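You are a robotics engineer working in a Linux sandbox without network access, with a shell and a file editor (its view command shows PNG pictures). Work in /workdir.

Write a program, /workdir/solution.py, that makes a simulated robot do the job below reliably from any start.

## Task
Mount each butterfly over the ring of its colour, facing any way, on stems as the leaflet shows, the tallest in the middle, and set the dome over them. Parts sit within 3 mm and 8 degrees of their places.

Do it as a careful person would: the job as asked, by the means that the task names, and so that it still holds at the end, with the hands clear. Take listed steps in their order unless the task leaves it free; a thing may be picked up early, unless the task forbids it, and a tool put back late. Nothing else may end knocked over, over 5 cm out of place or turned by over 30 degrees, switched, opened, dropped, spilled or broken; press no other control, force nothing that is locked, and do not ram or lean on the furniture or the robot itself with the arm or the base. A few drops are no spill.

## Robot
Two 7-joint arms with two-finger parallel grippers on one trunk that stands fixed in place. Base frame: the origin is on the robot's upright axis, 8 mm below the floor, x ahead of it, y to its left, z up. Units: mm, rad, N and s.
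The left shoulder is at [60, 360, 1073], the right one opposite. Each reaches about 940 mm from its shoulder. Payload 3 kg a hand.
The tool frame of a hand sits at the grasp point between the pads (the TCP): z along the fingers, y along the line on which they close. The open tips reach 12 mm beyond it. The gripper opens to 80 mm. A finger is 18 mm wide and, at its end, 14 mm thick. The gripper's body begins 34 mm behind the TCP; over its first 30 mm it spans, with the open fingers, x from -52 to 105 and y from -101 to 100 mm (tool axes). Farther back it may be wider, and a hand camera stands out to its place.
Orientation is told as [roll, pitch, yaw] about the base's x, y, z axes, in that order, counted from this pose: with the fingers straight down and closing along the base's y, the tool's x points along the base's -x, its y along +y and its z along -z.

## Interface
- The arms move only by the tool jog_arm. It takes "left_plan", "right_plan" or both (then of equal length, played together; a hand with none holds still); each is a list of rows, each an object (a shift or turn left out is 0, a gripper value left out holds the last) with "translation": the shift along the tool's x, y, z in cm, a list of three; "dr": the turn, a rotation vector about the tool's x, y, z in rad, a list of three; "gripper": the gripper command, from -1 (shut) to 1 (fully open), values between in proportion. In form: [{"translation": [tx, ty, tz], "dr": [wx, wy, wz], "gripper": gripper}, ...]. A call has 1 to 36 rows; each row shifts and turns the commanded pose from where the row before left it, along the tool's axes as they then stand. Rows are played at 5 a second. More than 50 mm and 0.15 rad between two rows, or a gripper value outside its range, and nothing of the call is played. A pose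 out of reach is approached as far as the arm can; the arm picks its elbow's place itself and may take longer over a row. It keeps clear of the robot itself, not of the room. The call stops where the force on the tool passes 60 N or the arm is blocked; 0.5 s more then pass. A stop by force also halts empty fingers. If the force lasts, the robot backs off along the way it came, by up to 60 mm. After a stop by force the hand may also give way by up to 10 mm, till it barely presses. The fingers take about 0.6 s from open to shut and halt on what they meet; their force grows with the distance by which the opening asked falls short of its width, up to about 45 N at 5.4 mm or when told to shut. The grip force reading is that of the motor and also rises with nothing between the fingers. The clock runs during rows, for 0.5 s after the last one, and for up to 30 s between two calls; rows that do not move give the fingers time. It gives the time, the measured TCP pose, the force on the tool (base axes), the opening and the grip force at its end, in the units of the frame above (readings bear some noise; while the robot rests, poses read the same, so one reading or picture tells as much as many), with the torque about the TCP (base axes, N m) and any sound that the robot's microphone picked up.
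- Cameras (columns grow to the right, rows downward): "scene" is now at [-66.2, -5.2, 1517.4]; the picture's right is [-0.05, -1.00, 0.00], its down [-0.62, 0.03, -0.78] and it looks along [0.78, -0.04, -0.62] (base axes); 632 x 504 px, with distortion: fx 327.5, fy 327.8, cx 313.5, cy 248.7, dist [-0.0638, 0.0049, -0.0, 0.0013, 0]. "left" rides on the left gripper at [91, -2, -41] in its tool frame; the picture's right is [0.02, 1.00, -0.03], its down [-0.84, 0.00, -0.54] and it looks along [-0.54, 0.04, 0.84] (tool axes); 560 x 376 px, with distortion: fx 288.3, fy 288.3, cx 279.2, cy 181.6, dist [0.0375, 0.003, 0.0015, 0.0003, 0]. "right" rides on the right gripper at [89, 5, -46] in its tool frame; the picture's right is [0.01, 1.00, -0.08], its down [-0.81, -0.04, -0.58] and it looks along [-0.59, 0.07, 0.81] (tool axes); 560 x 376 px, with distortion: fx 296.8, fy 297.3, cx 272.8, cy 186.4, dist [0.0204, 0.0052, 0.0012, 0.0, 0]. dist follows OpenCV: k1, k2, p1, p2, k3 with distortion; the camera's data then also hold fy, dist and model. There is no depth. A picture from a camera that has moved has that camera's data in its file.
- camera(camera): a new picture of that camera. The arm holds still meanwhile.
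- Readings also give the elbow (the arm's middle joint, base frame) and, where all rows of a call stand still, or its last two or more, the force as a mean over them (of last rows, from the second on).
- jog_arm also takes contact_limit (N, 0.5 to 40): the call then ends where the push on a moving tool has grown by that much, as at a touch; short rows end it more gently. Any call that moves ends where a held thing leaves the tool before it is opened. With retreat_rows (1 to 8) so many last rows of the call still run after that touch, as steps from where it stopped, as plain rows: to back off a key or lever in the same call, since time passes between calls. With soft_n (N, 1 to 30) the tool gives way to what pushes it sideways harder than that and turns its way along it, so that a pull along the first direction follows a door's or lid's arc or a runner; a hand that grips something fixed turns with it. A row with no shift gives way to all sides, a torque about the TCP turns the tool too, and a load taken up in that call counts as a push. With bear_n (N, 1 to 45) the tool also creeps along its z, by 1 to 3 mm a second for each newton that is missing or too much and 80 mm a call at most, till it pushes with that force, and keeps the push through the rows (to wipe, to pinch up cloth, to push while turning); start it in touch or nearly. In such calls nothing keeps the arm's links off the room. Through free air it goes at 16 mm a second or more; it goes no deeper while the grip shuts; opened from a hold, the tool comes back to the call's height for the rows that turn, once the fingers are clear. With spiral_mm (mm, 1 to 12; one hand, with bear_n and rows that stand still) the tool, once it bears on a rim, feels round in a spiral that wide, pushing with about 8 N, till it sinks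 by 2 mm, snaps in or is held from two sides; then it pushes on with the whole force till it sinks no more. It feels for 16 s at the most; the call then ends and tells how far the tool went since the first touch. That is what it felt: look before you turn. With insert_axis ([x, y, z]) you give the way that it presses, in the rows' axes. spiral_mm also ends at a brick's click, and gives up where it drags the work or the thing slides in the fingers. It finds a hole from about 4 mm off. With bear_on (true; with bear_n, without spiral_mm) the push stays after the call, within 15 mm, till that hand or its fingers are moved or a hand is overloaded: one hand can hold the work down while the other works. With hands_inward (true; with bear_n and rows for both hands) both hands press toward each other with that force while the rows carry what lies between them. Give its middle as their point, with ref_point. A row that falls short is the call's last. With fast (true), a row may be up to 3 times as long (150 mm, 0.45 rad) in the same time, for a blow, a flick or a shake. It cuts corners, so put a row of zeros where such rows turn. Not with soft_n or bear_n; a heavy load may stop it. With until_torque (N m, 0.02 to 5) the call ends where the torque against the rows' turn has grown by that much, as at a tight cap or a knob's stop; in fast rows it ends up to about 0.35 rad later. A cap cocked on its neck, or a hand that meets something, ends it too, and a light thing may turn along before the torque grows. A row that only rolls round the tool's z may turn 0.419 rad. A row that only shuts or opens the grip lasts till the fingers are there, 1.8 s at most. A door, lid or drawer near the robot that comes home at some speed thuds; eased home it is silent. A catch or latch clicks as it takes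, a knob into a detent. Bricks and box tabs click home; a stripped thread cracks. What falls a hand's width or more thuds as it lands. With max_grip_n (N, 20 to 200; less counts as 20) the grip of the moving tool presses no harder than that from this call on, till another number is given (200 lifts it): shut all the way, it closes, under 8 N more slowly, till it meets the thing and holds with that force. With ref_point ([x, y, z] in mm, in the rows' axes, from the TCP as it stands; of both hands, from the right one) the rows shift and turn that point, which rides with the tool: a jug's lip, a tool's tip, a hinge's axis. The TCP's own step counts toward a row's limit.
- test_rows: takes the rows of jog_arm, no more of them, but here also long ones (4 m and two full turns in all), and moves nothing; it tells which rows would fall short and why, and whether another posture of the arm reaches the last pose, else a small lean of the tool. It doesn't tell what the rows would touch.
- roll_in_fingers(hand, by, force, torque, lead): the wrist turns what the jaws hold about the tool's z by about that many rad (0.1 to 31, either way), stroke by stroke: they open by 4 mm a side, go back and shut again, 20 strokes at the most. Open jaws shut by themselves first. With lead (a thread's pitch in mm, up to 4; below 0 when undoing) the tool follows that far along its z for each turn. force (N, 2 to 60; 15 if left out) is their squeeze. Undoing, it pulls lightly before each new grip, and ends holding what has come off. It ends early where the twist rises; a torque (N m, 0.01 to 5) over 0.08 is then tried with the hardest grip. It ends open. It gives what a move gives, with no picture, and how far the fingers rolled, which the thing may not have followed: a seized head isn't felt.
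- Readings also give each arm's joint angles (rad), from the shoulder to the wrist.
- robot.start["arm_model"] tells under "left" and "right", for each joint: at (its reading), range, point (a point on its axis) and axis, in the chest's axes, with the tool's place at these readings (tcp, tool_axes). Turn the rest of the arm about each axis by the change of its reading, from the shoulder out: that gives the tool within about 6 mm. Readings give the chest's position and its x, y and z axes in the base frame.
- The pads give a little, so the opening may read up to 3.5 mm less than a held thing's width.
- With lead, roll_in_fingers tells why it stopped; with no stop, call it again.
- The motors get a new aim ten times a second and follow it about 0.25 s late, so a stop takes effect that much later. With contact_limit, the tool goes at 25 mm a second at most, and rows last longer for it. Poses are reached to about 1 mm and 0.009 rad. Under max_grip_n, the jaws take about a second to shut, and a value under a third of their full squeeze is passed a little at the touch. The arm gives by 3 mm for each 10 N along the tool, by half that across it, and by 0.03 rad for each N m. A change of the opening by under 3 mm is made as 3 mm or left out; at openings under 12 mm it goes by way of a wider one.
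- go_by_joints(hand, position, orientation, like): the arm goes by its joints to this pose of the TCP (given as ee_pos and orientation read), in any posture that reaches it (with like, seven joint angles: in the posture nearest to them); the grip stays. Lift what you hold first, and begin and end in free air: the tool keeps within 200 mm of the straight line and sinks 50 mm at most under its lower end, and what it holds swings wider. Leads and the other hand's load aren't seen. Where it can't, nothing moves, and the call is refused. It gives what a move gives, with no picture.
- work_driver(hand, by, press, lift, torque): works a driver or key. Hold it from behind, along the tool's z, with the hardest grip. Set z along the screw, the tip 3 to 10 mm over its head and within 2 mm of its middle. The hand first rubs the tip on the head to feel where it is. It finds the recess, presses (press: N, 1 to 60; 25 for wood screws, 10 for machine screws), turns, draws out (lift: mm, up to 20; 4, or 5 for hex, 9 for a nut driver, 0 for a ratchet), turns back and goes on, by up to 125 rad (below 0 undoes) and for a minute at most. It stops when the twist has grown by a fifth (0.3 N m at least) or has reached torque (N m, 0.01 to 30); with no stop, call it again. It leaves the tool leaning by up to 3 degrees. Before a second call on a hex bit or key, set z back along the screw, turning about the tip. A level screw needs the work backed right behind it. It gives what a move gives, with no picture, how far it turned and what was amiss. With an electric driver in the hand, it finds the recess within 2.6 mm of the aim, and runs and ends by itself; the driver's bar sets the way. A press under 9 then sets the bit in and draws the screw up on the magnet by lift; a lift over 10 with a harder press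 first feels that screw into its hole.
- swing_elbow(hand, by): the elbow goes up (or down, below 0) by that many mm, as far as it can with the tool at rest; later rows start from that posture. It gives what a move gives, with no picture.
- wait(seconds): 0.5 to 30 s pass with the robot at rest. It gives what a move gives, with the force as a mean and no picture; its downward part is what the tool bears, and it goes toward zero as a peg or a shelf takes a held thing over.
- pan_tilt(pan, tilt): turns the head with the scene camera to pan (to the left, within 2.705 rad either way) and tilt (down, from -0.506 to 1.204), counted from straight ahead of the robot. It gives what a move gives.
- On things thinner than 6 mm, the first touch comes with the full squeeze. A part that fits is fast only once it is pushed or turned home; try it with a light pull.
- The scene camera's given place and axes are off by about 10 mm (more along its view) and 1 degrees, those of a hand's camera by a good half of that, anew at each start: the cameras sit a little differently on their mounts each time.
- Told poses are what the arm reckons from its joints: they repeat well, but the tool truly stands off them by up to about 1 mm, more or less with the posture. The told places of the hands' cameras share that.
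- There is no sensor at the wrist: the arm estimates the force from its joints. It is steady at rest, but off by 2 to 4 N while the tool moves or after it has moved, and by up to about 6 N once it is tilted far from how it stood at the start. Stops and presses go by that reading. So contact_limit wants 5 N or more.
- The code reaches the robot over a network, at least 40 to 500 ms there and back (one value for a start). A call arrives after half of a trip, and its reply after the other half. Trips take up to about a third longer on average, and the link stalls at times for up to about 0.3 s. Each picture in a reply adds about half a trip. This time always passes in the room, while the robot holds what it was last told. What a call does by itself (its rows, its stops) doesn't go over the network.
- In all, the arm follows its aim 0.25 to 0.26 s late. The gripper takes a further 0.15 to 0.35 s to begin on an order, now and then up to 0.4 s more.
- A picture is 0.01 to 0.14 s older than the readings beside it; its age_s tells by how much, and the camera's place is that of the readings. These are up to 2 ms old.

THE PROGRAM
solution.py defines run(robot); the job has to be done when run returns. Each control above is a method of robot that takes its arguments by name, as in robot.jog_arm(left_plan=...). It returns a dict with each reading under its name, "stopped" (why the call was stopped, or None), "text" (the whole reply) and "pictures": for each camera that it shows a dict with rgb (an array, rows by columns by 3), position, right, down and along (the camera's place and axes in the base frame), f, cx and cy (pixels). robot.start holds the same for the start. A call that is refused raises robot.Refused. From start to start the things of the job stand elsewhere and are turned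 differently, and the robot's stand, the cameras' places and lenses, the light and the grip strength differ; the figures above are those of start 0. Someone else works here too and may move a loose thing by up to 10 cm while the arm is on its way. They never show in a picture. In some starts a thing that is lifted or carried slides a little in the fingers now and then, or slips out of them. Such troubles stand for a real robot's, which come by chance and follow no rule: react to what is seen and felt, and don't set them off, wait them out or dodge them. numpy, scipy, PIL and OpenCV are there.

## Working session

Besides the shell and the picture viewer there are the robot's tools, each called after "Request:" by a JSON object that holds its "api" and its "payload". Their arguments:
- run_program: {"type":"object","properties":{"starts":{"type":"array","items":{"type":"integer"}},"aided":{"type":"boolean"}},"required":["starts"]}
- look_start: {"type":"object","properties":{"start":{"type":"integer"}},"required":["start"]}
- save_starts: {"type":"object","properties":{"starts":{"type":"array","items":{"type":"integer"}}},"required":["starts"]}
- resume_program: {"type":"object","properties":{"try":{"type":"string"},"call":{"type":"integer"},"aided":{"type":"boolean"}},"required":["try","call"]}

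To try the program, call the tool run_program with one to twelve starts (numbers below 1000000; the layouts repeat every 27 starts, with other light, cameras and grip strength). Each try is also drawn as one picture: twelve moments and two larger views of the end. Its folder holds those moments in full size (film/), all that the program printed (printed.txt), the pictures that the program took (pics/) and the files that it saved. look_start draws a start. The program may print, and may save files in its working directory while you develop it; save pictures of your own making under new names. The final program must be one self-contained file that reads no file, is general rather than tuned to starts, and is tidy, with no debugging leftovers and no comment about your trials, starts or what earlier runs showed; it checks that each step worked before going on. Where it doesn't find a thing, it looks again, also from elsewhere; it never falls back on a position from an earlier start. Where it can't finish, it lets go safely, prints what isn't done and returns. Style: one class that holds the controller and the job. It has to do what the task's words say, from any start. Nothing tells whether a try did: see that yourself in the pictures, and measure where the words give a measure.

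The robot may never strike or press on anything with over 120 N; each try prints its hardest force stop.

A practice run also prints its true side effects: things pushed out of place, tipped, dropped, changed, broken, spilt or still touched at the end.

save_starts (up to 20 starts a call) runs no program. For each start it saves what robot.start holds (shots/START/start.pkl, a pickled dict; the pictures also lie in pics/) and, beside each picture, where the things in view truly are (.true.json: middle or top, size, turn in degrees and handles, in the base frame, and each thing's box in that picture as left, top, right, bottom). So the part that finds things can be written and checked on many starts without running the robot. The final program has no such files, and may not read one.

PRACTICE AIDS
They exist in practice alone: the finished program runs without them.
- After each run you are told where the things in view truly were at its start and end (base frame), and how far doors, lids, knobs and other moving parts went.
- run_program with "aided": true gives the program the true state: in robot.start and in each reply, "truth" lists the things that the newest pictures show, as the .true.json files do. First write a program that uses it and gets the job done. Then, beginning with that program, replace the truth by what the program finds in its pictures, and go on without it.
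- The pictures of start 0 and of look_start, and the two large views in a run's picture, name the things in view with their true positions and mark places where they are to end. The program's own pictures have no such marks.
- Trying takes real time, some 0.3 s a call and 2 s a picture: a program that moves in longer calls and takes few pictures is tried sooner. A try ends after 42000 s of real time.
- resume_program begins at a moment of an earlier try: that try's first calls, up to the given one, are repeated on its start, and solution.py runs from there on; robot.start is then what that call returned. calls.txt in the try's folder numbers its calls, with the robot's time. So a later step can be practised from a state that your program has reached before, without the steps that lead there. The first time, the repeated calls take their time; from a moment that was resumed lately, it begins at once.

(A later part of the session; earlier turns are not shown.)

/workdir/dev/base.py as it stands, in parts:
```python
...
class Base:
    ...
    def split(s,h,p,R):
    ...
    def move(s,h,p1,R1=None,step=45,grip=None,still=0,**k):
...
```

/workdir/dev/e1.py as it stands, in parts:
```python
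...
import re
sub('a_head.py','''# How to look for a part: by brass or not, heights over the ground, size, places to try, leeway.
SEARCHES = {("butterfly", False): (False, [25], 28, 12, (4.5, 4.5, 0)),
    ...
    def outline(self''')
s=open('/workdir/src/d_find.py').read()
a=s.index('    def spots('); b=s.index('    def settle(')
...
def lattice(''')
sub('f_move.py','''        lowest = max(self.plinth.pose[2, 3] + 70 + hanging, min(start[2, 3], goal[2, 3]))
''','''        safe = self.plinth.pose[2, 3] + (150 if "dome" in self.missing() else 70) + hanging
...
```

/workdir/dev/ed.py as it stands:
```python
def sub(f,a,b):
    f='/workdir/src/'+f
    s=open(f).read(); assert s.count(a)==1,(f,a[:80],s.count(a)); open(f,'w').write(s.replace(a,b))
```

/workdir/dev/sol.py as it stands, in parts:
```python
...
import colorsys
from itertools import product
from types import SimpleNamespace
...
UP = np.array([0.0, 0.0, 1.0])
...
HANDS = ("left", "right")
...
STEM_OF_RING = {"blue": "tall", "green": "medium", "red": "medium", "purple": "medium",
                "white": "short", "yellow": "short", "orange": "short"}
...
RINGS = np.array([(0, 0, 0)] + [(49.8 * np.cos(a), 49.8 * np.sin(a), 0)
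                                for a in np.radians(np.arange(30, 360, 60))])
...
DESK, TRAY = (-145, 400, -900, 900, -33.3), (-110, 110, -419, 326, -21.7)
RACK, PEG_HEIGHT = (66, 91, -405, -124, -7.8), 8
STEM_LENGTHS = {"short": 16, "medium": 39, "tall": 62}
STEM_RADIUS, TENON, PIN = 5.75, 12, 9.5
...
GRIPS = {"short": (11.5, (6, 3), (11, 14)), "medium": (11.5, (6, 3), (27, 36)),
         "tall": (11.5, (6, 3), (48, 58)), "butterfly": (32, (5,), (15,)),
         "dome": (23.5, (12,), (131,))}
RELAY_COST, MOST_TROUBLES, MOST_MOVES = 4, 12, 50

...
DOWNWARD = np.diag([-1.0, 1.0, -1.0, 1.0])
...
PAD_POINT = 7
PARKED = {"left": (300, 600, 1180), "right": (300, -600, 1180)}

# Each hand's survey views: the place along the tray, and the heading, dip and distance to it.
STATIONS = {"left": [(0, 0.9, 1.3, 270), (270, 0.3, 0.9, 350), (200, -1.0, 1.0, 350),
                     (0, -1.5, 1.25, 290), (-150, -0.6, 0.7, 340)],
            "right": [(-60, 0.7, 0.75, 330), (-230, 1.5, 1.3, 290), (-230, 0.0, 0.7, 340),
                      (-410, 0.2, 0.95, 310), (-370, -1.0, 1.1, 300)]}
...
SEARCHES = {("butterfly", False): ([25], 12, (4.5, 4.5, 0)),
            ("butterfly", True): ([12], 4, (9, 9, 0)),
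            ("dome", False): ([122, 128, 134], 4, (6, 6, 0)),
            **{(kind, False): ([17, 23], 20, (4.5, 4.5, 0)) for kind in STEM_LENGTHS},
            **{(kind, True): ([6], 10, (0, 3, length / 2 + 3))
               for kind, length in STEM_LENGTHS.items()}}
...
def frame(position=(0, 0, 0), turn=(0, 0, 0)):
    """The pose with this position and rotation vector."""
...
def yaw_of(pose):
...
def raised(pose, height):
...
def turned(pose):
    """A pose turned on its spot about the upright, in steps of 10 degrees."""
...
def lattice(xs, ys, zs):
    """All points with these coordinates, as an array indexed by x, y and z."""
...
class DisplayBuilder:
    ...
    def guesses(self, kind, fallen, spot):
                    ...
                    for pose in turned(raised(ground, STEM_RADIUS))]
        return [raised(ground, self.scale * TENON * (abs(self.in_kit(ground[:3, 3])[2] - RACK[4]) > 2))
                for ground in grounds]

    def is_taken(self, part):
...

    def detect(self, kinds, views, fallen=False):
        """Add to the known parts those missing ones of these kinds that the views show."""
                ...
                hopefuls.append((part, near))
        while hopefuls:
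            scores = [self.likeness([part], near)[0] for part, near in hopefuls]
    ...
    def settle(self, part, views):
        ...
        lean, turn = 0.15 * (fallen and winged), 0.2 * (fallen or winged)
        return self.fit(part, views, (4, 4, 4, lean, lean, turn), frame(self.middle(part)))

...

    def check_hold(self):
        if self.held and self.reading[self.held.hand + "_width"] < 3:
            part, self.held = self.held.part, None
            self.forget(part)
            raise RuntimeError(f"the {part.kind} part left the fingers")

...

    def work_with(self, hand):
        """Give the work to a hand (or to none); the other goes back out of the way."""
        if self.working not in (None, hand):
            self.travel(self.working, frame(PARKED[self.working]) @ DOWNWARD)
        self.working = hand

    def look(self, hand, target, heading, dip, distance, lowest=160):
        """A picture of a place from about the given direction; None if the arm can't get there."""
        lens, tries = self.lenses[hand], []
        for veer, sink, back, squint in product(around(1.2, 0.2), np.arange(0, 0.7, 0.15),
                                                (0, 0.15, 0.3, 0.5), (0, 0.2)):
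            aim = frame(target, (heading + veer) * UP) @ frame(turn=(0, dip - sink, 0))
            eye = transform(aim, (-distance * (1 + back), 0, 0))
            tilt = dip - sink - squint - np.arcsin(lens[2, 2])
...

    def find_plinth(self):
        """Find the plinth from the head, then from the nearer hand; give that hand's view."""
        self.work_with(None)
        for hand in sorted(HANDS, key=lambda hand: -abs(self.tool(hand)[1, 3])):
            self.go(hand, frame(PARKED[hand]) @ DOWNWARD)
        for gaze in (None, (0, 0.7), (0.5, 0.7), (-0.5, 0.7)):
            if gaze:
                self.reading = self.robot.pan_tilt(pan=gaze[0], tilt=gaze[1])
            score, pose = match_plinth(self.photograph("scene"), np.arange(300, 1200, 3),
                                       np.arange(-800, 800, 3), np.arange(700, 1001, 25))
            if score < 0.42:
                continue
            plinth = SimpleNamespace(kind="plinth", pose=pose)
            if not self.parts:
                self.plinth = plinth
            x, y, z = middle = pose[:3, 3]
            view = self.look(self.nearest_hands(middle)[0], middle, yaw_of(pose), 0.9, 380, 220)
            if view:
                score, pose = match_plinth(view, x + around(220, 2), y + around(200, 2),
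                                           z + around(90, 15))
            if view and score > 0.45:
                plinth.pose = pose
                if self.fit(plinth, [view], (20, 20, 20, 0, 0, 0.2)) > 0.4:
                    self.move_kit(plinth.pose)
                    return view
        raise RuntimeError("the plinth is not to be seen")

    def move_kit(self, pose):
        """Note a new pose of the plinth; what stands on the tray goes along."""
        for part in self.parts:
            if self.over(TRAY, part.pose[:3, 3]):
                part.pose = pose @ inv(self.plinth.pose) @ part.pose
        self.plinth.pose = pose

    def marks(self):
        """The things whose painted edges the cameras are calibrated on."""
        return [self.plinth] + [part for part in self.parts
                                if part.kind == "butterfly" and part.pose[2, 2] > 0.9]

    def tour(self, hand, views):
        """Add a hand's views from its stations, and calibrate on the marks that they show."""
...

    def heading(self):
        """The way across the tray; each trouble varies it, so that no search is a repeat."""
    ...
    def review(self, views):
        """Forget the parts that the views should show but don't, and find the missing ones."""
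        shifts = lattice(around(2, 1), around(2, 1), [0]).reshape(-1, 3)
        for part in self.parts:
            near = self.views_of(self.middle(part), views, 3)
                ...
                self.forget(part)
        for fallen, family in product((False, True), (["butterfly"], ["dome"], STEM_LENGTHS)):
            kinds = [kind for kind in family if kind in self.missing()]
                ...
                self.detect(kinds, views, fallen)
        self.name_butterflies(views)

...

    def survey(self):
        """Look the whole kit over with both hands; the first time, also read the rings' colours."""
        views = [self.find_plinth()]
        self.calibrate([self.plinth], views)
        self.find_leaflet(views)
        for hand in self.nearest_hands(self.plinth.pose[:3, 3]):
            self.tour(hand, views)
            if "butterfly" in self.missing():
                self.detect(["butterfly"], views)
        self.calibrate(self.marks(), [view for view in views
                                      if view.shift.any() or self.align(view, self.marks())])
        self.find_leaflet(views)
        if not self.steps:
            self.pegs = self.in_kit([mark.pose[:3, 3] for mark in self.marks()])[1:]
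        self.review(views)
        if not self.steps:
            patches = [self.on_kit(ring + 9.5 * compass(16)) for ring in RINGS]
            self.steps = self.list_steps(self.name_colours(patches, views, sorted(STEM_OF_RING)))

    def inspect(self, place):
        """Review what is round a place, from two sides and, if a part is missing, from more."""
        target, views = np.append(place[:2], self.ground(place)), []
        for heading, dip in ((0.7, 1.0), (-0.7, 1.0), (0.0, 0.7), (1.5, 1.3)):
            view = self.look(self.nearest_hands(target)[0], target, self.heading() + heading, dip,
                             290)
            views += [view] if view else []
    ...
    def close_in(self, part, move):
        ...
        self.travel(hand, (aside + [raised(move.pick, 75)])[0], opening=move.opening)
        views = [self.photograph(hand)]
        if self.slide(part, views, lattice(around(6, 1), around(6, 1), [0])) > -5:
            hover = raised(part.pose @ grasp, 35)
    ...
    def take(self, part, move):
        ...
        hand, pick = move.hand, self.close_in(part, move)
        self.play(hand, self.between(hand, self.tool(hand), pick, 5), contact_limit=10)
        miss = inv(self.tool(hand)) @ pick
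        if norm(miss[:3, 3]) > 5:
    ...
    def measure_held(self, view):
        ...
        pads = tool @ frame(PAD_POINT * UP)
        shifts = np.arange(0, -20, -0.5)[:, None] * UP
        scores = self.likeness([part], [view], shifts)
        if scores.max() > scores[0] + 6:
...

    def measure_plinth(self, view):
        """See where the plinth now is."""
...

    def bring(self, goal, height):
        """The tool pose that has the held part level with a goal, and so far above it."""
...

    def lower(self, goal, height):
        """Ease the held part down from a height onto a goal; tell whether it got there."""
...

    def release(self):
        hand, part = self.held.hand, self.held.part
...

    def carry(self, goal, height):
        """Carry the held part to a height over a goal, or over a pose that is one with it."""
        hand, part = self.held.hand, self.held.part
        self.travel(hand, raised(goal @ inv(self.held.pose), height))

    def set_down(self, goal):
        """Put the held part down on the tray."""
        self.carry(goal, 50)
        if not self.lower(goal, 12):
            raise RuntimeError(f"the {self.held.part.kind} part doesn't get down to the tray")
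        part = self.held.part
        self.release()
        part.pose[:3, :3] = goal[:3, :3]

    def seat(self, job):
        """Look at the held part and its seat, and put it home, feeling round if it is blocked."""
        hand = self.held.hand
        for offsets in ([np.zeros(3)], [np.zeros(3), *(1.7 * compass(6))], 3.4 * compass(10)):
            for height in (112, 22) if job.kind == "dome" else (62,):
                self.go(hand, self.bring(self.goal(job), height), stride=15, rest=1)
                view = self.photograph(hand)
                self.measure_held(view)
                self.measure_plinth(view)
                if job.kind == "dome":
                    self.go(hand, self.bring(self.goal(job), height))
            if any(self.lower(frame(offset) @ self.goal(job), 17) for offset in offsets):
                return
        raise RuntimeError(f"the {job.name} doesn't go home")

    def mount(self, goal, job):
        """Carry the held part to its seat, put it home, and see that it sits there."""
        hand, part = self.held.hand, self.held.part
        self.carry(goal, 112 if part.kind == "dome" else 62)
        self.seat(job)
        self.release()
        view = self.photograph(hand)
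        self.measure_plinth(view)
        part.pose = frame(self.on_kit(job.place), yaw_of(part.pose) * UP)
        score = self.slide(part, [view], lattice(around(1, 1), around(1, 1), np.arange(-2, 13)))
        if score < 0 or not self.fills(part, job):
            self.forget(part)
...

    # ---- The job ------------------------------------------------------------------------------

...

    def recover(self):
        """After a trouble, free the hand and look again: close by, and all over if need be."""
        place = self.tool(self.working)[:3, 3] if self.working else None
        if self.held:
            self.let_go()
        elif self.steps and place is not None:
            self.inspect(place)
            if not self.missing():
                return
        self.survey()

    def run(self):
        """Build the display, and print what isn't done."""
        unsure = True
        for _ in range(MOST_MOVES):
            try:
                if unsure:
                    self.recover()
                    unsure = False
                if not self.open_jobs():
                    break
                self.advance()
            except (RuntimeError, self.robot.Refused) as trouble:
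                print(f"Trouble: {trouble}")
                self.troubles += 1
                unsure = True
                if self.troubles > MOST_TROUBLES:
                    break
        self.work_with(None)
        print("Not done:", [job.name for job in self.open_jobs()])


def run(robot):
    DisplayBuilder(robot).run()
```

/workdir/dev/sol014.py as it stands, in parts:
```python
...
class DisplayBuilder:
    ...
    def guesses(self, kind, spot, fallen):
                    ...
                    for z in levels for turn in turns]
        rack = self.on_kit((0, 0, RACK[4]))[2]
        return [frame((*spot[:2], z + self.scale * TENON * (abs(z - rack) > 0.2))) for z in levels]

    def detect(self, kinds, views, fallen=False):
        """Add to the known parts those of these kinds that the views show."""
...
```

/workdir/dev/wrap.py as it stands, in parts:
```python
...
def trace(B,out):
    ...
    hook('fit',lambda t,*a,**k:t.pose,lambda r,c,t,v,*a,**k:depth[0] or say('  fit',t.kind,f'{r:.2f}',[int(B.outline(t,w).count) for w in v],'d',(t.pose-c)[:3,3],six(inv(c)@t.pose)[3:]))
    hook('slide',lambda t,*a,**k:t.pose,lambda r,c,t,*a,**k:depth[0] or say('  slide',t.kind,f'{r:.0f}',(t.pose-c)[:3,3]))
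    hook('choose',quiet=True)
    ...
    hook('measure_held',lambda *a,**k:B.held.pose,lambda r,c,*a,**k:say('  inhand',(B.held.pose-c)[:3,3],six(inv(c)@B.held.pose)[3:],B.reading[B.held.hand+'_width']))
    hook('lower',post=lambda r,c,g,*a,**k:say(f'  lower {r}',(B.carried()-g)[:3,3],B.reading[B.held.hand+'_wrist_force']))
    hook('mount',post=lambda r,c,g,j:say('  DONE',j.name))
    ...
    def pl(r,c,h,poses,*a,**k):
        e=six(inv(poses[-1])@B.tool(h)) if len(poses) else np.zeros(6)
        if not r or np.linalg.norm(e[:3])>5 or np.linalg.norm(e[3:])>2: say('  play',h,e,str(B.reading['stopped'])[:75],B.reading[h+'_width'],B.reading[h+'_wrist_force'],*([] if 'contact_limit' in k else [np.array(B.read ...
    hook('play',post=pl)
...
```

```bash
cd /workdir/dev; grep -v "fit\|slide\|lower\|inhand\|TRUE\|held\|play" ../runs/015_start5/trace.txt | grep -A7 -m3 "doesn't go home" | tail -8 | cut -c1-150; python - <<'E'
from ed import sub
def cut(f,a,b,new):
    s=open('/workdir/src/'+f).read(); i=s.index(a); j=s.index(b,i); open('/workdir/src/'+f,'w').write(s[:i]+new+s[j:])
open('ed.py','a').write('''
def cut(f,a,b,new):
    s=open('/workdir/src/'+f).read(); i=s.index(a); j=s.index(b,i); open('/workdir/src/'+f,'w').write(s[:i]+new+s[j:])
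''')
sub('a_head.py','''PARKED = {"left": (300, 600, 1180), "right": (300, -600, 1180)}
''','''PARKED = {"left": (300, 600, 1180), "right": (300, -600, 1180)}
READY = {"left": (620, 330, 1150), "right": (620, -330, 1150)}
ELBOW_UP = (0, 0.1, 0, 1.8, 0, 1.2, 0)
''')
cut('f_move.py','    def work_with(','    def look(','''    def work_with(self, hand):
        """Give the work to an empty hand, with its elbow up; the other goes out of the way."""
        if self.working not in (None, hand):
            self.travel(self.working, frame(PARKED[self.working]) @ DOWNWARD)
        fresh, self.working = hand != self.working, hand
        if hand and (fresh or abs(self.reading[hand + "_joint angles"][2]) > 1.3):
            if not fresh:
                self.travel(hand, frame(READY[hand]) @ DOWNWARD)
            with suppress(self.robot.Refused):
                self.reading = self.robot.go_by_joints(hand=hand, position=list(READY[hand]),
                                                       orientation=[0, 0, 0], like=list(ELBOW_UP))

''')
sub('a_head.py','from itertools','from contextlib import suppress\nfrom itertools')
sub('d_find.py','(4, 4, 4, lean, lean, turn)','(4, 4, 4 * winged, lean, lean, turn)')
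sub('d_find.py','''        return [raised(ground, self.scale * TENON * (abs(self.in_kit(ground[:3, 3])[2] - RACK[4]) > 2))
                for ground in grounds]
''','''        rack = self.on_kit((0, 0, RACK[4]))[2]
        return [raised(ground, self.scale * TENON * (abs(ground[2, 3] - rack) > 0.3))
                for ground in grounds]
''')
cut('d_find.py','    def detect(','        while hopefuls','''    def detect(self, kinds, views, attitudes=(False, True)):
        """Add to the known parts those missing ones of these kinds that the views show."""
        places = [(kind, fallen, spot, self.guesses(kind, fallen, spot))
                  for fallen in attitudes if (kinds[0], fallen) in SEARCHES
                  for spot in self.spots(kinds[0], fallen, views) for kind in kinds]
        places += [(job.kind, False, self.on_kit(job.place), turned(self.goal(job)))
                   for job in self.open_jobs() if job.kind in kinds]
        hopefuls = []
        for kind, fallen, spot, poses in places:
            part, near = SimpleNamespace(kind=kind, colour=None), self.views_of(spot, views)
            shifts = lattice(*(around(reach, 1.5) for reach in SEARCHES[kind, fallen][2]))
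            score = self.choose(part, near[:3], poses, shifts)
            if len(near) > 1 and (score > -5 or kind == "dome"):
                self.settle(part, near)
                hopefuls.append((part, near))
''')
cut('g_job.py','    def find_plinth(','    def heading(','''    def find_plinth(self):
        """Find the plinth from the head, then from the nearer hand; give that hand's view."""
        for gaze in (None, (0, 0.7), (0.5, 0.7), (-0.5, 0.7)):
            self.work_with(None)
            if gaze:
                self.reading = self.robot.pan_tilt(pan=gaze[0], tilt=gaze[1])
            score, pose = match_plinth(self.photograph("scene"), np.arange(300, 1200, 3),
                                       np.arange(-800, 800, 3), np.arange(700, 1001, 25))
            if score < 0.42:
                continue
            self.plinth = SimpleNamespace(kind="plinth", pose=pose)
            x, y, z = middle = pose[:3, 3]
            view = self.look(self.nearest_hands(middle)[0], middle, self.heading(), 0.9, 380, 220)
            if not view:
                continue
            score, pose = match_plinth(view, x + around(220, 2), y + around(200, 2),
                                       z + around(90, 15))
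            if score > 0.45:
                self.plinth.pose = pose
                if self.fit(self.plinth, [view], (20, 20, 20, 0, 0, 0.2)) > 0.4:
                    return view
        raise RuntimeError("the plinth is not to be seen")

    def measure_plinth(self, views):
        """See where the plinth now is, if the views show enough of it; give how far it moved."""
        plinth = SimpleNamespace(**vars(self.plinth))
        views = sorted(views, key=lambda view: -self.outline(plinth, view).count)[:3]
        if not views or self.outline(plinth, views[0]).count < 60:
            return 0
        if self.slide(plinth, views, lattice(around(5, 1), around(5, 1), [0])) < 0:
            poses = [self.plinth.pose @ frame(turn=yaw * UP) for yaw in around(0.3, 0.06)]
            self.choose(plinth, views[:1], poses, lattice(around(110, 3), around(110, 3), [0]))
        if self.fit(plinth, views, (3, 3, 1.5, 0, 0, 0.004)) < 0.55:
            raise RuntimeError("the plinth isn't where it was seen")
        for part in self.parts:
            if self.over(TRAY, part.pose[:3, 3]):
                part.pose = plinth.pose @ inv(self.plinth.pose) @ part.pose
        moved, self.plinth = norm((plinth.pose - self.plinth.pose)[:3, 3]), plinth
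        return moved

    def tour(self, hand):
        """A hand's views from its stations along the tray."""
        for y, heading, dip, distance in STATIONS[hand]:
            view = self.look(hand, self.on_kit((0, y, 0)), self.heading() + heading, dip, distance)
            if view:
                yield view

''')
cut('g_job.py','        for fallen, family in product(','        self.name_butterflies','''        for family in (["butterfly"], ["dome"], STEM_LENGTHS):
            kinds = [kind for kind in family if kind in self.missing()]
            if kinds and len(views) > 1:
                self.detect(kinds, views)
''')
sub('g_job.py','''        shifts = lattice(around(2, 1), around(2, 1), [0]).reshape(-1, 3)
''','''        self.measure_plinth(views)
        shifts = lattice(around(3, 1), around(3, 1), [0]).reshape(-1, 3)
''')
cut('g_job.py','    def survey(','    def inspect(','''    def survey(self):
        """Look the kit over with both hands, calibrating on the plinth and the butterflies."""
        views = [self.find_plinth()]
        self.parts = []
        self.calibrate([self.plinth], views)
        self.find_leaflet(views)
        for hand in self.nearest_hands(self.plinth.pose[:3, 3]):
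            marks = [self.plinth] + self.parts
            for view in self.tour(hand):
                if self.align(view, marks):
                    self.calibrate(marks, [old for old in views if old.shift.any()] + [view])
                views.append(view)
            for view in views:
                self.place_camera(view)
            self.detect(["butterfly"], views, attitudes=[False])
        marks = [self.plinth] + self.parts
        aligned = [view for view in views if view.shift.any() or self.align(view, marks)]
        self.calibrate(marks, aligned)
        self.find_leaflet(views)
        self.pegs = self.in_kit([mark.pose[:3, 3] for mark in marks])[1:]
        self.review(views)
        patches = [self.on_kit(ring + 9.5 * compass(16)) for ring in RINGS]
        self.steps = self.list_steps(self.name_colours(patches, views, sorted(STEM_OF_RING)))

''')
cut('g_job.py','        views = [self.photograph(hand)]\n        if self.slide(part','        self.forget(part)\n','''        views, shifts = [self.photograph(hand)], lattice(around(5, 1), around(5, 1), [0])
        if self.likeness([part], views, shifts.reshape(-1, 3)).max() > -8:
            hover = raised(move.pick, 35)
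            self.go(hand, self.overhead(hand, hover, self.tool(hand)[2, 3]), hover, rest=1)
            views.append(self.photograph(hand))
            self.slide(part, views, shifts)
            if self.settle(part, views) > 0.3 and self.likeness([part], views[1:])[0] > -8:
                return part.pose @ grasp
''')
sub('g_job.py','''        self.play(hand, self.between(hand, self.tool(hand), pick, 5), contact_limit=10)
''','''        self.descend(hand, pick, 5, 10)
''')
sub('f_move.py','''    def check_hold(''','''    def descend(self, hand, goal, stride, force):
        """Come straight down to a pose, from close above it, but stop at a touch."""
        tool = self.tool(hand)
        above = raised(goal, tool[2, 3] - goal[2, 3])
        self.play(hand, self.between(hand, tool, above) + self.between(hand, above, goal, stride),
                  contact_limit=force)
        self.check_hold()

    def check_hold(''')
sub('g_job.py','''        shifts = np.arange(0, -20, -0.5)[:, None] * UP
''','''        shifts = np.append(0, np.arange(-20, 6, 0.5))[:, None] * UP
''')
cut('g_job.py','    def measure_plinth(self, view):','    def bring(','')
cut('g_job.py','    def lower(','    def release(','''    def lower(self, goal):
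        """Ease the held part down toward a goal; give how far above it the part comes to rest."""
        hand = self.held.hand
        self.go(hand, self.bring(goal, 22), stride=15)
        way = goal[:3, 3] - self.carried()[:3, 3]
        if norm(way[:2]) > 5:
            raise RuntimeError(f"the {hand} arm doesn't get there")
        self.descend(hand, frame(way - 9 * UP) @ self.tool(hand), 2.2, 7)
        return self.carried()[2, 3] - goal[2, 3]

''')
cut('g_job.py','    def carry(','    # ---- The job','''    def carry(self, goal, height):
        self.travel(self.held.hand, raised(goal @ inv(self.held.pose), height))

    def set_down(self, goal):
        """Put the held part down on the tray; an early touch is tried once more."""
        hand, part = self.held.hand, self.held.part
        self.carry(goal, 50)
        if self.lower(goal) > 2:
            self.descend(hand, raised(self.tool(hand), -25), 2.2, 7)
        self.release()
        part.pose = frame((part.pose - goal)[:3, 3] * (1, 1, 0)) @ goal

    def take_aim(self, job):
        """From above a job's place, measure the held part and the plinth."""
        hand = self.held.hand
        self.go(hand, self.bring(self.goal(job), AIM_HEIGHTS[job.kind]), stride=15, rest=1)
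        for closer in range(1 + (job.kind == "dome")):
            if closer:
                self.descend(hand, self.bring(self.goal(job), 24), 5, 10)
            view = self.photograph(hand)
            self.measure_held(view)
            if self.measure_plinth([view]) > 8:
                raise RuntimeError("the plinth has been moved")

    def seat(self, job):
        """Put the held part home. If it is blocked, aim anew and feel round for where it sinks."""
        centre = np.zeros((1, 3))
        for offsets in (centre, np.vstack([centre, 1.8 * compass(6), centre]), 3.5 * compass(10)):
            self.take_aim(job)
            highest = 0
            for offset in offsets:
                height = self.lower(frame(offset) @ self.goal(job))
                if -6 < height < max(4, highest - 6):
                    return
                highest = max(highest, height)
                self.go(self.held.hand, raised(self.tool(self.held.hand), 24 - height), stride=15)
        raise RuntimeError(f"the {job.name} doesn't go home")

    def mount(self, goal, job):
        """Carry the held part to its seat, put it home, and see that it sits there."""
        hand, part = self.held.hand, self.held.part
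        self.carry(goal, AIM_HEIGHTS[job.kind])
        self.seat(job)
        self.release()
        part.pose = frame(self.on_kit(job.place), yaw_of(part.pose) * UP)
        view = self.photograph(hand)
        self.measure_plinth([view])
        home, high = (self.likeness([part], [view], lattice(around(1, 1), around(1, 1), heights)
                                    .reshape(-1, 3)).max() for heights in (around(2, 1), (7, 9, 11)))
        if home < max(high - 5, 0):
            raise RuntimeError(f"the {job.name} isn't plainly seen in its place")

''')
sub('a_head.py','RELAY_COST, MOST','AIM_HEIGHTS = {**dict.fromkeys(GRIPS, 62), "dome": 116}\nRELAY_COST, MOST')
cut('g_job.py','    def recover(','def run(robot)','''    def recover(self):
        """After a trouble, free the hand and look again: close by, and all over if need be."""
        if self.held:
            self.let_go()
        if self.working:
            self.inspect(self.tool(self.working)[:3, 3])
        if self.missing():
            self.search()

    def search(self):
        hands = sorted(HANDS, key=lambda hand: hand != self.working)
        self.review([view for hand in hands for view in self.tour(hand)])

    def withdraw(self):
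        """Put down what may still be held, and take the hands out of the way."""
        with suppress(RuntimeError, self.robot.Refused):
            if self.held:
                self.let_go()
        with suppress(RuntimeError, self.robot.Refused):
            if self.held:
                drop = self.carried()[2, 3] - self.on_kit((0, 0, DESK[4]))[2]
                self.descend(self.held.hand, raised(self.tool(self.held.hand), -drop), 4, 7)
                self.release()
        with suppress(RuntimeError, self.robot.Refused):
            self.work_with(None)

    def run(self):
        """Build the display, and print what isn't done."""
        for hand in sorted(HANDS, key=lambda hand: -abs(self.tool(hand)[1, 3])):
            self.play(hand, self.between(hand, self.tool(hand), frame(PARKED[hand]) @ DOWNWARD))
        troubled = False
        for _ in range(MOST_MOVES):
            try:
                if not self.steps:
                    self.survey()
                    troubled = bool(self.missing())
                elif troubled:
                    self.recover()
                    troubled = False
                elif self.open_jobs():
                    self.advance()
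                else:
                    break
            except (RuntimeError, self.robot.Refused) as trouble:
                print(f"Trouble: {trouble}")
                troubled, self.troubles = True, self.troubles + 1
                if self.troubles > MOST_TROUBLES:
                    break
        self.withdraw()
        left_over = [job.name for job in self.open_jobs()] if self.steps else ["all of it"]
        print(f"Not done: {', '.join(left_over)}" if left_over else "The display is complete.")


''')
E
sh ../mk.sh; python t24.py 11_23 11_15 11_7 14_3; cp sol.py sol016.py; sed -i "s/say(f'  lower {r}'/say(f'  lower'/" wrap.py; python - <<'E'
s=open('/workdir/dev/wrap.py').read()
s=s.replace("        if not r or np.linalg","        if 'contact_limit' in k and B.held and not r: return\n        if not r or np.linalg")
s=s.replace("hook('slide',lambda t,*a,**k:t.pose,lambda r,c,t,*a,**k:depth[0] or","hook('slide',lambda t,*a,**k:t.pose,lambda r,c,t,*a,**k:depth[0] or t.kind=='plinth' or")
open('/workdir/dev/wrap.py','w').write(s)
E
```

```text
[420 649] !! mount RuntimeError("the red butterfly doesn't go home")
[452 712] survey [] [792.1  50.  850.4] 1.006 missing [] gowbryp
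[452 712] TAKE medium  right  cost 2.0 [(-15, 0), (-15, 40)] [ -2.  -48.9   5.6]
[457 726] !! take RuntimeError("the fingers can't get down to the medium part")
[461 733] TAKE medium  left  cost 1.3 [(0, -80), (0, -80)] [-45.2  25.9   5.6]
[476 764]   DONE medium stem of the purple ring
[476 764] TAKE medium  left  cost 2.6 [(-15, -10), (-15, -10)] [41.2 25.9  5.6]
[480 769]   FORGET medium [36.  28.4  4.3]
1384 lines; long: [783, 806, 837, 838, 1237]Traceback (most recent call last):
  File "/workdir/dev/t24.py", line 6, in <module>
    B.detect(['butterfly'],V); B.pegs=B.in_kit([m.pose[:3,3] for m in B.marks()])[1:]; t1=time.time()
                                                                      ^^^^^^^
AttributeError: 'DisplayBuilder' object has no attribute 'marks'. Did you mean: 'parts'?
```

```bash
cd /workdir/dev; sed -i "s/B.detect(\['butterfly'\],V); B.pegs=B.in_kit(\[m.pose\[:3,3\] for m in B.marks()\])\[1:\]/B.detect(['butterfly'],V,[False]); B.pegs=B.in_kit([m.pose[:3,3] for m in B.parts])/" t24.py; python t24.py 0 > /tmp/o1 2>&1 & sleep 1; python t24.py 1 > /tmp/o2 2>&1; wait; cat /tmp/o1 /tmp/o2 | tail -14 | tr '\n' ';'
cat > slips.py <<'E'
"true in-hand motions and moved things in aided runs"
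import sys,glob,wrap,numpy as np
from scipy.spatial.transform import Rotation as Rot
np.set_printoptions(suppress=True,precision=0)
for f in sorted(glob.glob('/workdir/runs/'+sys.argv[1])):
    L=wrap.calls(f.split('/')[-1]); o=[]; held=None; known=[]; rd=L[0]
    for n,c in enumerate(L):
        r=c if n==0 else c[2]
        if isinstance(r,str): continue
        if 'left_ee_pos' in r: rd=r
        T=[t for t in r.get('truth') or [] if 'centre' in t and any(k in t['name'] for k in ('stem','enamel','dome','plinth')) and 'size' in t]
        for t in T:
            p=np.array(t['centre'],float)
            if not any(k[0]==t['name'] and np.linalg.norm(k[1]-p)<5 for k in known):
                d=min(np.linalg.norm(p-rd[h+'_ee_pos']) for h in ('left','right')); cnt=sum(k[0]==t['name'] for k in known)
                known.append((t['name'],p))
                if d>(130 if 'dome' in t['name'] else 100) and cnt>={'e':7,'m':3,'s':3}.get(t['name'][0],1) and t['size'][0]<200: o.append(f"MOVED[{n}] {t['name'][:6]} {p} t{t['tilt']} d{d:.0f}")
        if n and c[0]=='jog_arm':
            h='left' if 'left_plan' in c[1] else 'right'; g=c[1][h+'_plan'][0].get('gripper'); P=np.array(r[h+'_ee_pos']); R=Rot.from_euler('xyz',r[h+'_orientation']).as_matrix()@np.diag([-1,1,-1])
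            if g is not None and g>-1: held=None
            if not T: continue
            t=min(T,key=lambda t:np.linalg.norm((t['centre']-P+[0,0,60*('dome' in t['name'])])*[1,1,.3])+1e3*(bool(held) and t['name']!=held[0])); q=(t['centre']-P)@R
            if g==-1: held=[t['name'],q,n]
            elif held:
                if np.linalg.norm(q-held[1])>2.5: o.append(f"[{n}+{n-held[2]}] {t['name'][:6]} {q-held[1]} down{-10*R[2]} t{t['tilt']} w{r[h+'_width']}")
                held[1]=q
                if r[h+'_width']<3: held=None
    print(f.split('/')[-1],'; '.join(o))
E
python slips.py '01[45]*' | cut -c1-900
```

```text
11_0 [] 1 17 ;11_3 [] 1 21 ;11_8 [] 1 22 ;11_15 [] 1 16  short 3 [  76. -444.  -30.] [ 0.1 -1.   0. ] [56.3];11_22 [] 1 15 ;14_3 [] 1 16 ;14_8 [] 1 19 ;11_1 [] 1 18 ;11_7 [] 1 18 ;11_11 [] 1 19 ;11_20 [] 1 22 ;11_23 [] 1 20  short 1 [ 162. -251.  -29.] [1. 0. 0.] [112.7];14_7 [] 1 14 ;014_start3 
014_start7 
014_start8 
015_start1 [122+1] short  [-0.  1.  7.] down[ 1. -0. 10.] t1 w10.7
015_start15 
015_start23 
015_start27 
015_start5 
015_start8 [157+1] enamel [ 1. -0.  3.] down[ 2. -0. 10.] t0 w32.3; [171+1] enamel [ 0. -0.  3.] down[ 1.  0. 10.] t0 w32.3
```

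```bash
cd /workdir && wc -l src/* && cat mk.sh && cat src/a_head.py
```

```text
  297 src/a_head.py
   76 src/b_more.py
  170 src/c_see.py
  150 src/d_find.py
  159 src/e_plan.py
  121 src/f_move.py
  410 src/g_job.py
 1383 total
cd /workdir; cat src/*.py > dev/sol.py; python -m py_compile dev/sol.py || exit 1
if [ "$1" = final ]; then cp dev/sol.py solution.py; else cat > solution.py <<'F'
import sys; sys.path.insert(0,'/workdir/dev')
import sol, wrap
def run(robot): wrap.main(robot,sol)
F
fi
cd dev; python lint.py
"""Assemble the butterfly display: stems into the plinth, butterflies onto them, the dome on top.

Lengths are in mm and angles in rad. Poses are 4 x 4 matrices in the base frame. The kit's
measures are nominal; its true scale and every place are measured in the pictures.
"""
import colorsys
from contextlib import suppress
from itertools import product
from types import SimpleNamespace

import cv2
import numpy as np
from numpy.linalg import inv, norm
from scipy.ndimage import maximum_filter
from scipy.optimize import linear_sum_assignment
from scipy.spatial.distance import cdist
from scipy.spatial.transform import Rotation

UP = np.array([0.0, 0.0, 1.0])
HALF_TURN = np.diag([-1.0, -1.0, 1.0, 1.0])
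HANDS = ("left", "right")

# The leaflet's plan, and the hue (degrees) of each colour but white.
STEM_OF_RING = {"blue": "tall", "green": "medium", "red": "medium", "purple": "medium",
                "white": "short", "yellow": "short", "orange": "short"}
HUES = {"red": 5, "orange": 32, "yellow": 54, "green": 125, "blue": 222, "purple": 295}

# The kit. The plinth's origin is the middle of its felt, with x away from the label; a stem's
# is the shoulder that it sits on; a butterfly's is its foot, with y along its body; the dome's
# is the middle of its rim. Turned shapes are lists of (radius, bottom, top).
PLINTH_RADIUS, FELT_RADIUS, RING_RADIUS, DOME_STEP = 94, 76.3, 12.3, 7
RINGS = np.array([(0, 0, 0)] + [(49.8 * np.cos(a), 49.8 * np.sin(a), 0)
                                for a in np.radians(np.arange(30, 360, 60))])
# Level tops in the plinth's frame, lowest first: (x from, to, y from, to, z).
DESK, TRAY = (-145, 400, -900, 900, -33.3), (-110, 110, -419, 326, -21.7)
RACK, PEG_HEIGHT = (66, 91, -405, -124, -7.8), 8
STEM_LENGTHS = {"short": 16, "medium": 39, "tall": 62}
STEM_RADIUS, TENON, PIN = 5.75, 12, 9.5
TURNED = {kind: [(3.9, -TENON, 0), (STEM_RADIUS, 0, length), (2.5, length, length + PIN - 1)]
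          for kind, length in STEM_LENGTHS.items()}
TURNED["dome"] = TURNED["knob"] = [(11.75, 116, 117), (11.75, 126, 139), (8.5, 143, 144)]
WINGS = [[(3.4, 1.7), (13.8, 0.7), (17.9, 5.2), (20.3, 11.5), (19.3, 14.8), (14.6, 14.5),
          (8.2, 10.7), (3.5, 6.2)],
         [(2.9, -7), (5.6, -12.7), (10.2, -14.8), (14.5, -11.8), (15.7, -6.7), (13.1, -2.6),
          (2.9, -1.7)]]
WING_ROOT, WING_SLOPE = 14.9, 0.32
DOME_RADIUS, KNOB = 84, 132
LEAFLET_LEAN, LEAFLET_ASPECT = 0.47, 0.72
CLUTTER_FREE, CLUTTER_HEIGHT = (-400, 150, -490, 430), 35

# How to hold a part: its width, then the plays of each open finger and the heights, best first.
GRIPS = {"short": (11.5, (6, 3), (11, 14)), "medium": (11.5, (6, 3), (27, 36)),
         "tall": (11.5, (6, 3), (48, 58)), "butterfly": (32, (5,), (15,)),
         "dome": (23.5, (12,), (131,))}
AIM_HEIGHTS = {**dict.fromkeys(GRIPS, 62), "dome": 116}
RELAY_COST, MOST_TROUBLES, MOST_MOVES = 4, 12, 50

# The robot. Boxes are (x from, to, |y| from, to, z from, to) in the tool's frame; the fingers'
# count from the pads' faces and the camera's from its lens.
DOWNWARD = np.diag([-1.0, 1.0, -1.0, 1.0])
UPPER_ARM, FOREARM, FOREARM_KINK, REACH = 326.6, 392.8, 0.21, 711
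WRIST_OFFSET, HAND_LENGTH = 88, 207
FINGER_BOXES = np.array([(-9, 9, 0, 14, -14, 12), (-10.5, 10.5, 0, 26, -34, -14)])
HAND_BOXES = np.array([(-21, 21, -102, 102, -80, -34), (-32, 32, -102, 102, -103, -80),
                       (-52, -21, -17, 17, -82, -44), (21, 80, -15, 15, -100, -64),
                       (-50, 50, -90, 90, -260, -103)])
CAMERA_BOX = np.array([(-18, 24, -28, 28, -42, 1)])
PAD_POINT = 7
PARKED = {"left": (300, 600, 1180), "right": (300, -600, 1180)}
READY = {"left": (620, 330, 1150), "right": (620, -330, 1150)}
ELBOW_UP = (0, 0.1, 0, 1.8, 0, 1.2, 0)

# Each hand's survey views: the place along the tray, and the heading, dip and distance to it.
STATIONS = {"left": [(0, 0.9, 1.3, 270), (270, 0.3, 0.9, 350), (200, -1.0, 1.0, 350),
                     (0, -1.5, 1.25, 290), (-150, -0.6, 0.7, 340)],
            "right": [(-60, 0.7, 0.75, 330), (-230, 1.5, 1.3, 290), (-230, 0.0, 0.7, 340),
                      (-410, 0.2, 0.95, 310), (-370, -1.0, 1.1, 300)]}

# How to look for a part, standing or fallen: heights over the ground, spots to try, leeway.
SEARCHES = {("butterfly", False): ([25], 12, (4.5, 4.5, 0)),
            ("butterfly", True): ([12], 4, (9, 9, 0)),
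            ("dome", False): ([122, 128, 134], 4, (6, 6, 0)),
            **{(kind, False): ([17, 23], 20, (4.5, 4.5, 0)) for kind in STEM_LENGTHS},
            **{(kind, True): ([6], 10, (0, 3, length / 2 + 3))
               for kind, length in STEM_LENGTHS.items()}}
BUTTERFLY_FALLS = [(0, 0.98, 0), (0, -0.98, 0), (1.05, 0, 0), (-1.05, 0, 0), (0, np.pi, 0)]

# Kinds of edge: the picture's layer, and weights for samples inside, on and outside the edge,
# scaled so that a plain edge answers with 1 or more.
BRASS_EDGE, PAINT_EDGE, FELT_EDGE, BRASS_LINE = range(4)
EDGE_LAYER = np.array([0, 1, 2, 0])
EDGE_TAPS = np.array([(12, 0, -12), (3, 0, -3), (8, 0, -8), (-15, 30, -15)])
EDGE_GAPS = np.array([1, 1, 1, 2])


def frame(position=(0, 0, 0), turn=(0, 0, 0)):
    """The pose with this position and rotation vector."""
    pose = np.eye(4)
    pose[:3, :3] = Rotation.from_rotvec(turn).as_matrix()
    pose[:3, 3] = position
    return pose


def transform(pose, points):
    return np.asarray(points, float) @ pose[:3, :3].T + pose[:3, 3]


def unit(vectors):
    return vectors / np.maximum(norm(vectors, axis=-1, keepdims=True), 1e-9)


def dot(first, second):
    return (first * second).sum(-1, keepdims=True)


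def yaw_of(pose):
    return np.arctan2(pose[1, 0], pose[0, 0])


def raised(pose, height):
    return frame(height * UP) @ pose


def turned(pose):
    """A pose turned on its spot about the upright, in steps of 10 degrees."""
    return np.array([frame(pose[:3, 3], yaw * UP) @ frame(-pose[:3, 3]) @ pose
                     for yaw in np.radians(np.arange(0, 360, 10))])


def alike(kind, pose):
    """The poses of a part that are all one to the fingers."""
    standing_round = kind in TURNED and pose[2, 2] > 0.9
    return pose @ turned(np.eye(4)) if standing_round else np.array([pose, pose @ HALF_TURN])


def lattice(xs, ys, zs):
    """All points with these coordinates, as an array indexed by x, y and z."""
    return np.stack(np.meshgrid(xs, ys, zs, indexing="ij"), -1).astype(float)


def around(reach, step):
    return step * np.arange(-round(reach / step), round(reach / step) + 1)


def camera_pose(picture):
    axes = np.column_stack([picture["right"], picture["down"], picture["along"]])
    return frame(picture["position"], Rotation.from_matrix(axes).as_rotvec())


def project(view, points):
    """The pixels at which a view shows these points."""
    local = (points - view.pose[:3, 3]) @ view.pose[:3, :3]
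    depth = np.maximum(local[..., 2], 1.0)
    x, y = local[..., 0] / depth, local[..., 1] / depth
    k1, k2, p1, p2, k3 = view.dist
    r2 = np.minimum(x * x + y * y, 2.5)
    gain = 1 + r2 * (k1 + r2 * (k2 + r2 * k3)) + np.clip(2 * (p1 * y + p2 * x), -0.1, 0.1)
    return np.stack([x * gain + p2 * r2, y * gain + p1 * r2], -1) * view.focal + view.centre


def sample(image, pixels):
    """The image's values at these pixels; NaN outside of it."""
    flat = pixels.reshape(len(pixels), -1, 2).astype(np.float32)
    values = cv2.remap(image, flat, None, cv2.INTER_LINEAR, borderValue=(np.nan,) * 4)
    return values.reshape(pixels.shape[:-1] + image.shape[2:])


def edge_answer(view, pixels, normals, kinds, gap):
    """How strongly edges of the given kinds and normals show at the pixels (tries x edges x 2)."""
    answer = 0
    for side, weight in zip((-gap, 0, gap), EDGE_TAPS[kinds].T):
        if weight.any():
            layers = sample(view.layers, pixels + side * EDGE_GAPS[kinds, None] * normals)
            answer = answer + weight * layers[:, np.arange(len(kinds)), EDGE_LAYER[kinds]]
    return answer


def bar_cue(view, layers, points, axis, radius):
    """How plainly a view shows a brass bar with this axis and radius at each point."""
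    pixels = project(view, points)
    across = project(view, points + unit(np.cross(points - view.pose[:3, 3], axis))) - pixels
    steps = [sample(layers[..., 0], pixels + side * (radius - 2.75) * across)
             - sample(layers[..., 0], pixels + side * (radius + 2.75) * across) for side in (1, -1)]
    return np.clip(12 * np.minimum(*steps), 0, 1)


def vein_cue(view, layers, points):
    """How plainly a view shows thin dark lines, like a butterfly's, at each point."""
    lines = cv2.morphologyEx(np.nan_to_num(view.layers[..., 1]), cv2.MORPH_BLACKHAT,
                             np.ones((9, 9)))
    return sample(np.clip(2 * lines - 0.2, 0, 1) + 0 * layers[..., 0], project(view, points))


def pooled(views, cues, points):
    """The mean of the views' cues at the points; near views count most."""
    weights = [np.isfinite(cue) * np.minimum(400 / norm(points - view.pose[:3, 3], axis=-1), 1) ** 4
               for view, cue in zip(views, cues)]
    return np.nansum(np.multiply(weights, cues), axis=0) / (0.5 + np.sum(weights, axis=0))


def edges(points, along, outward, kind):
    """Rows of an outline: a point, the edge's direction, the way out of the shape, the kind."""
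    return np.column_stack([*np.broadcast_arrays(points, along, outward),
                            np.full(len(points), kind)])


def compass(count, first=0.0):
    angles = first + np.arange(count) * 2 * np.pi / count
    return np.column_stack([np.cos(angles), np.sin(angles), np.zeros(count)])


def circle_edges(middle, radius, count, kind):
    outward = compass(count)
    return edges(middle + radius * outward, np.cross(UP, outward), outward, kind)


def turned_edges(sections, eye):
    """The silhouette of a turned brass shape, as seen from the eye."""
    rows = []
    for radius, bottom, top in sections:
        heights = np.linspace(bottom + 1, top - 1, int((top - bottom) / 2))[:, None]
        half = np.arccos(radius / max(np.hypot(*eye[:2]), radius))
        for angle in np.arctan2(eye[1], eye[0]) + np.array([-half, half]):
            outward = compass(1, angle)
            rows.append(edges(radius * outward + heights * UP, UP, outward, BRASS_EDGE))
        rows += [circle_edges(z * UP, radius, int(4 * radius), BRASS_EDGE) for z in (bottom, top)]
    rows = np.vstack(rows)
    beside = rows[:, :3] + 0.3 * rows[:, 6:9]
    slant = (beside - eye)[:, :2] / ((beside - eye)[:, 2:] + 1e-9)
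    nearest = beside[:, 2] - (beside[:, :2] * slant).sum(1) / (slant ** 2).sum(1)
    free = np.ones(len(rows), bool)
    for radius, bottom, top in sections:
        rise = np.clip(nearest, bottom, top) - beside[:, 2]
        free &= norm(beside[:, :2] + slant * rise[:, None], axis=1) > radius
    return rows[free]


def wing_edges():
    """The borders of a butterfly's four coloured fields."""
    rows = []
    for wing, side in product(WINGS, (1, -1)):
        corners = np.array([(side * x, y, WING_ROOT + WING_SLOPE * x) for x, y in wing])
        for start, end in zip(corners, corners[1:]):
            count = round(norm(end - start) / 2)
            points = start + (np.arange(count)[:, None] + 0.5) / count * (end - start)
            along = unit(end - start)
            outward = side * np.cross(along, (-side * WING_SLOPE, 0, 1))
            rows.append(edges(points, along, outward, PAINT_EDGE))
    return np.vstack(rows)


PAINTED = {"butterfly": wing_edges(),
           "plinth": np.vstack([circle_edges(ring + 0.7 * UP, RING_RADIUS, 28, PAINT_EDGE)
                                for ring in RINGS]
                               + [circle_edges(0, FELT_RADIUS, 90, FELT_EDGE)])}
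PAINTED["dome"] = PAINTED["rim"] = circle_edges(1.5 * UP, DOME_RADIUS, 120, BRASS_LINE)


def plinth_colours(rgb):
    """Layers in which green felt, dark wood and bright rings differ under any light."""
    red, green, blue = np.moveaxis(rgb, -1, 0)
    total = red + green + blue + 60
    return np.stack([np.clip(4 * (2 * green - red - blue) / total, -0.6, 1),
                     np.clip(4 * (green - red) / total, -0.6, 0.3),
                     0.8 * np.log(rgb.max(-1) + 30)], -1)


def match_plinth(view, xs, ys, zs):
    """The score and pose of the best match of a drawn plinth over a grid of places."""
    step = xs[1] - xs[0]
    patch = lattice(around(90, step), around(90, step), [0])[:, :, 0]
    radius, half = norm(patch, axis=-1), len(patch) // 2
    disc = (radius < 90).astype(np.float32)
    drawings = {}
    for yaw in np.radians(np.arange(-30, 30, 5)):
        ring = norm(patch[:, :, None] - transform(frame(turn=yaw * UP), RINGS), axis=-1).min(-1)
        rgb = np.full(patch.shape, (75, 40, 30), np.float32)
        rgb[radius < FELT_RADIUS] = (100, 135, 70)
        rgb[ring < RING_RADIUS] = (205, 190, 180)
        rgb[ring < 5] = (40, 30, 20)
        layers = plinth_colours(cv2.GaussianBlur(rgb, (0, 0), 0.7))
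        layers = (layers - layers[disc > 0].mean(0)) * disc[..., None]
        drawings[yaw] = layers / norm(layers)
    best = (0, None)
    for z in zs:
        grid = lattice(xs, ys, [z])[:, :, 0]
        seen = plinth_colours(np.nan_to_num(sample(view.rgb, project(view, grid)), nan=90))
        variance = (cv2.filter2D((seen ** 2).sum(-1), -1, disc)
                    - (cv2.filter2D(seen, -1, disc) ** 2).sum(-1) / disc.sum())
        spread = np.sqrt(np.maximum(variance, 0) + 0.05 * disc.sum())[half:-half, half:-half]
        for yaw, drawing in drawings.items():
            _, score, _, (column, row) = cv2.minMaxLoc(
                cv2.matchTemplate(seen, drawing, cv2.TM_CCORR) / spread)
            if score > best[0]:
                best = (score, frame(grid[row + half, column + half], yaw * UP))
    return best
```

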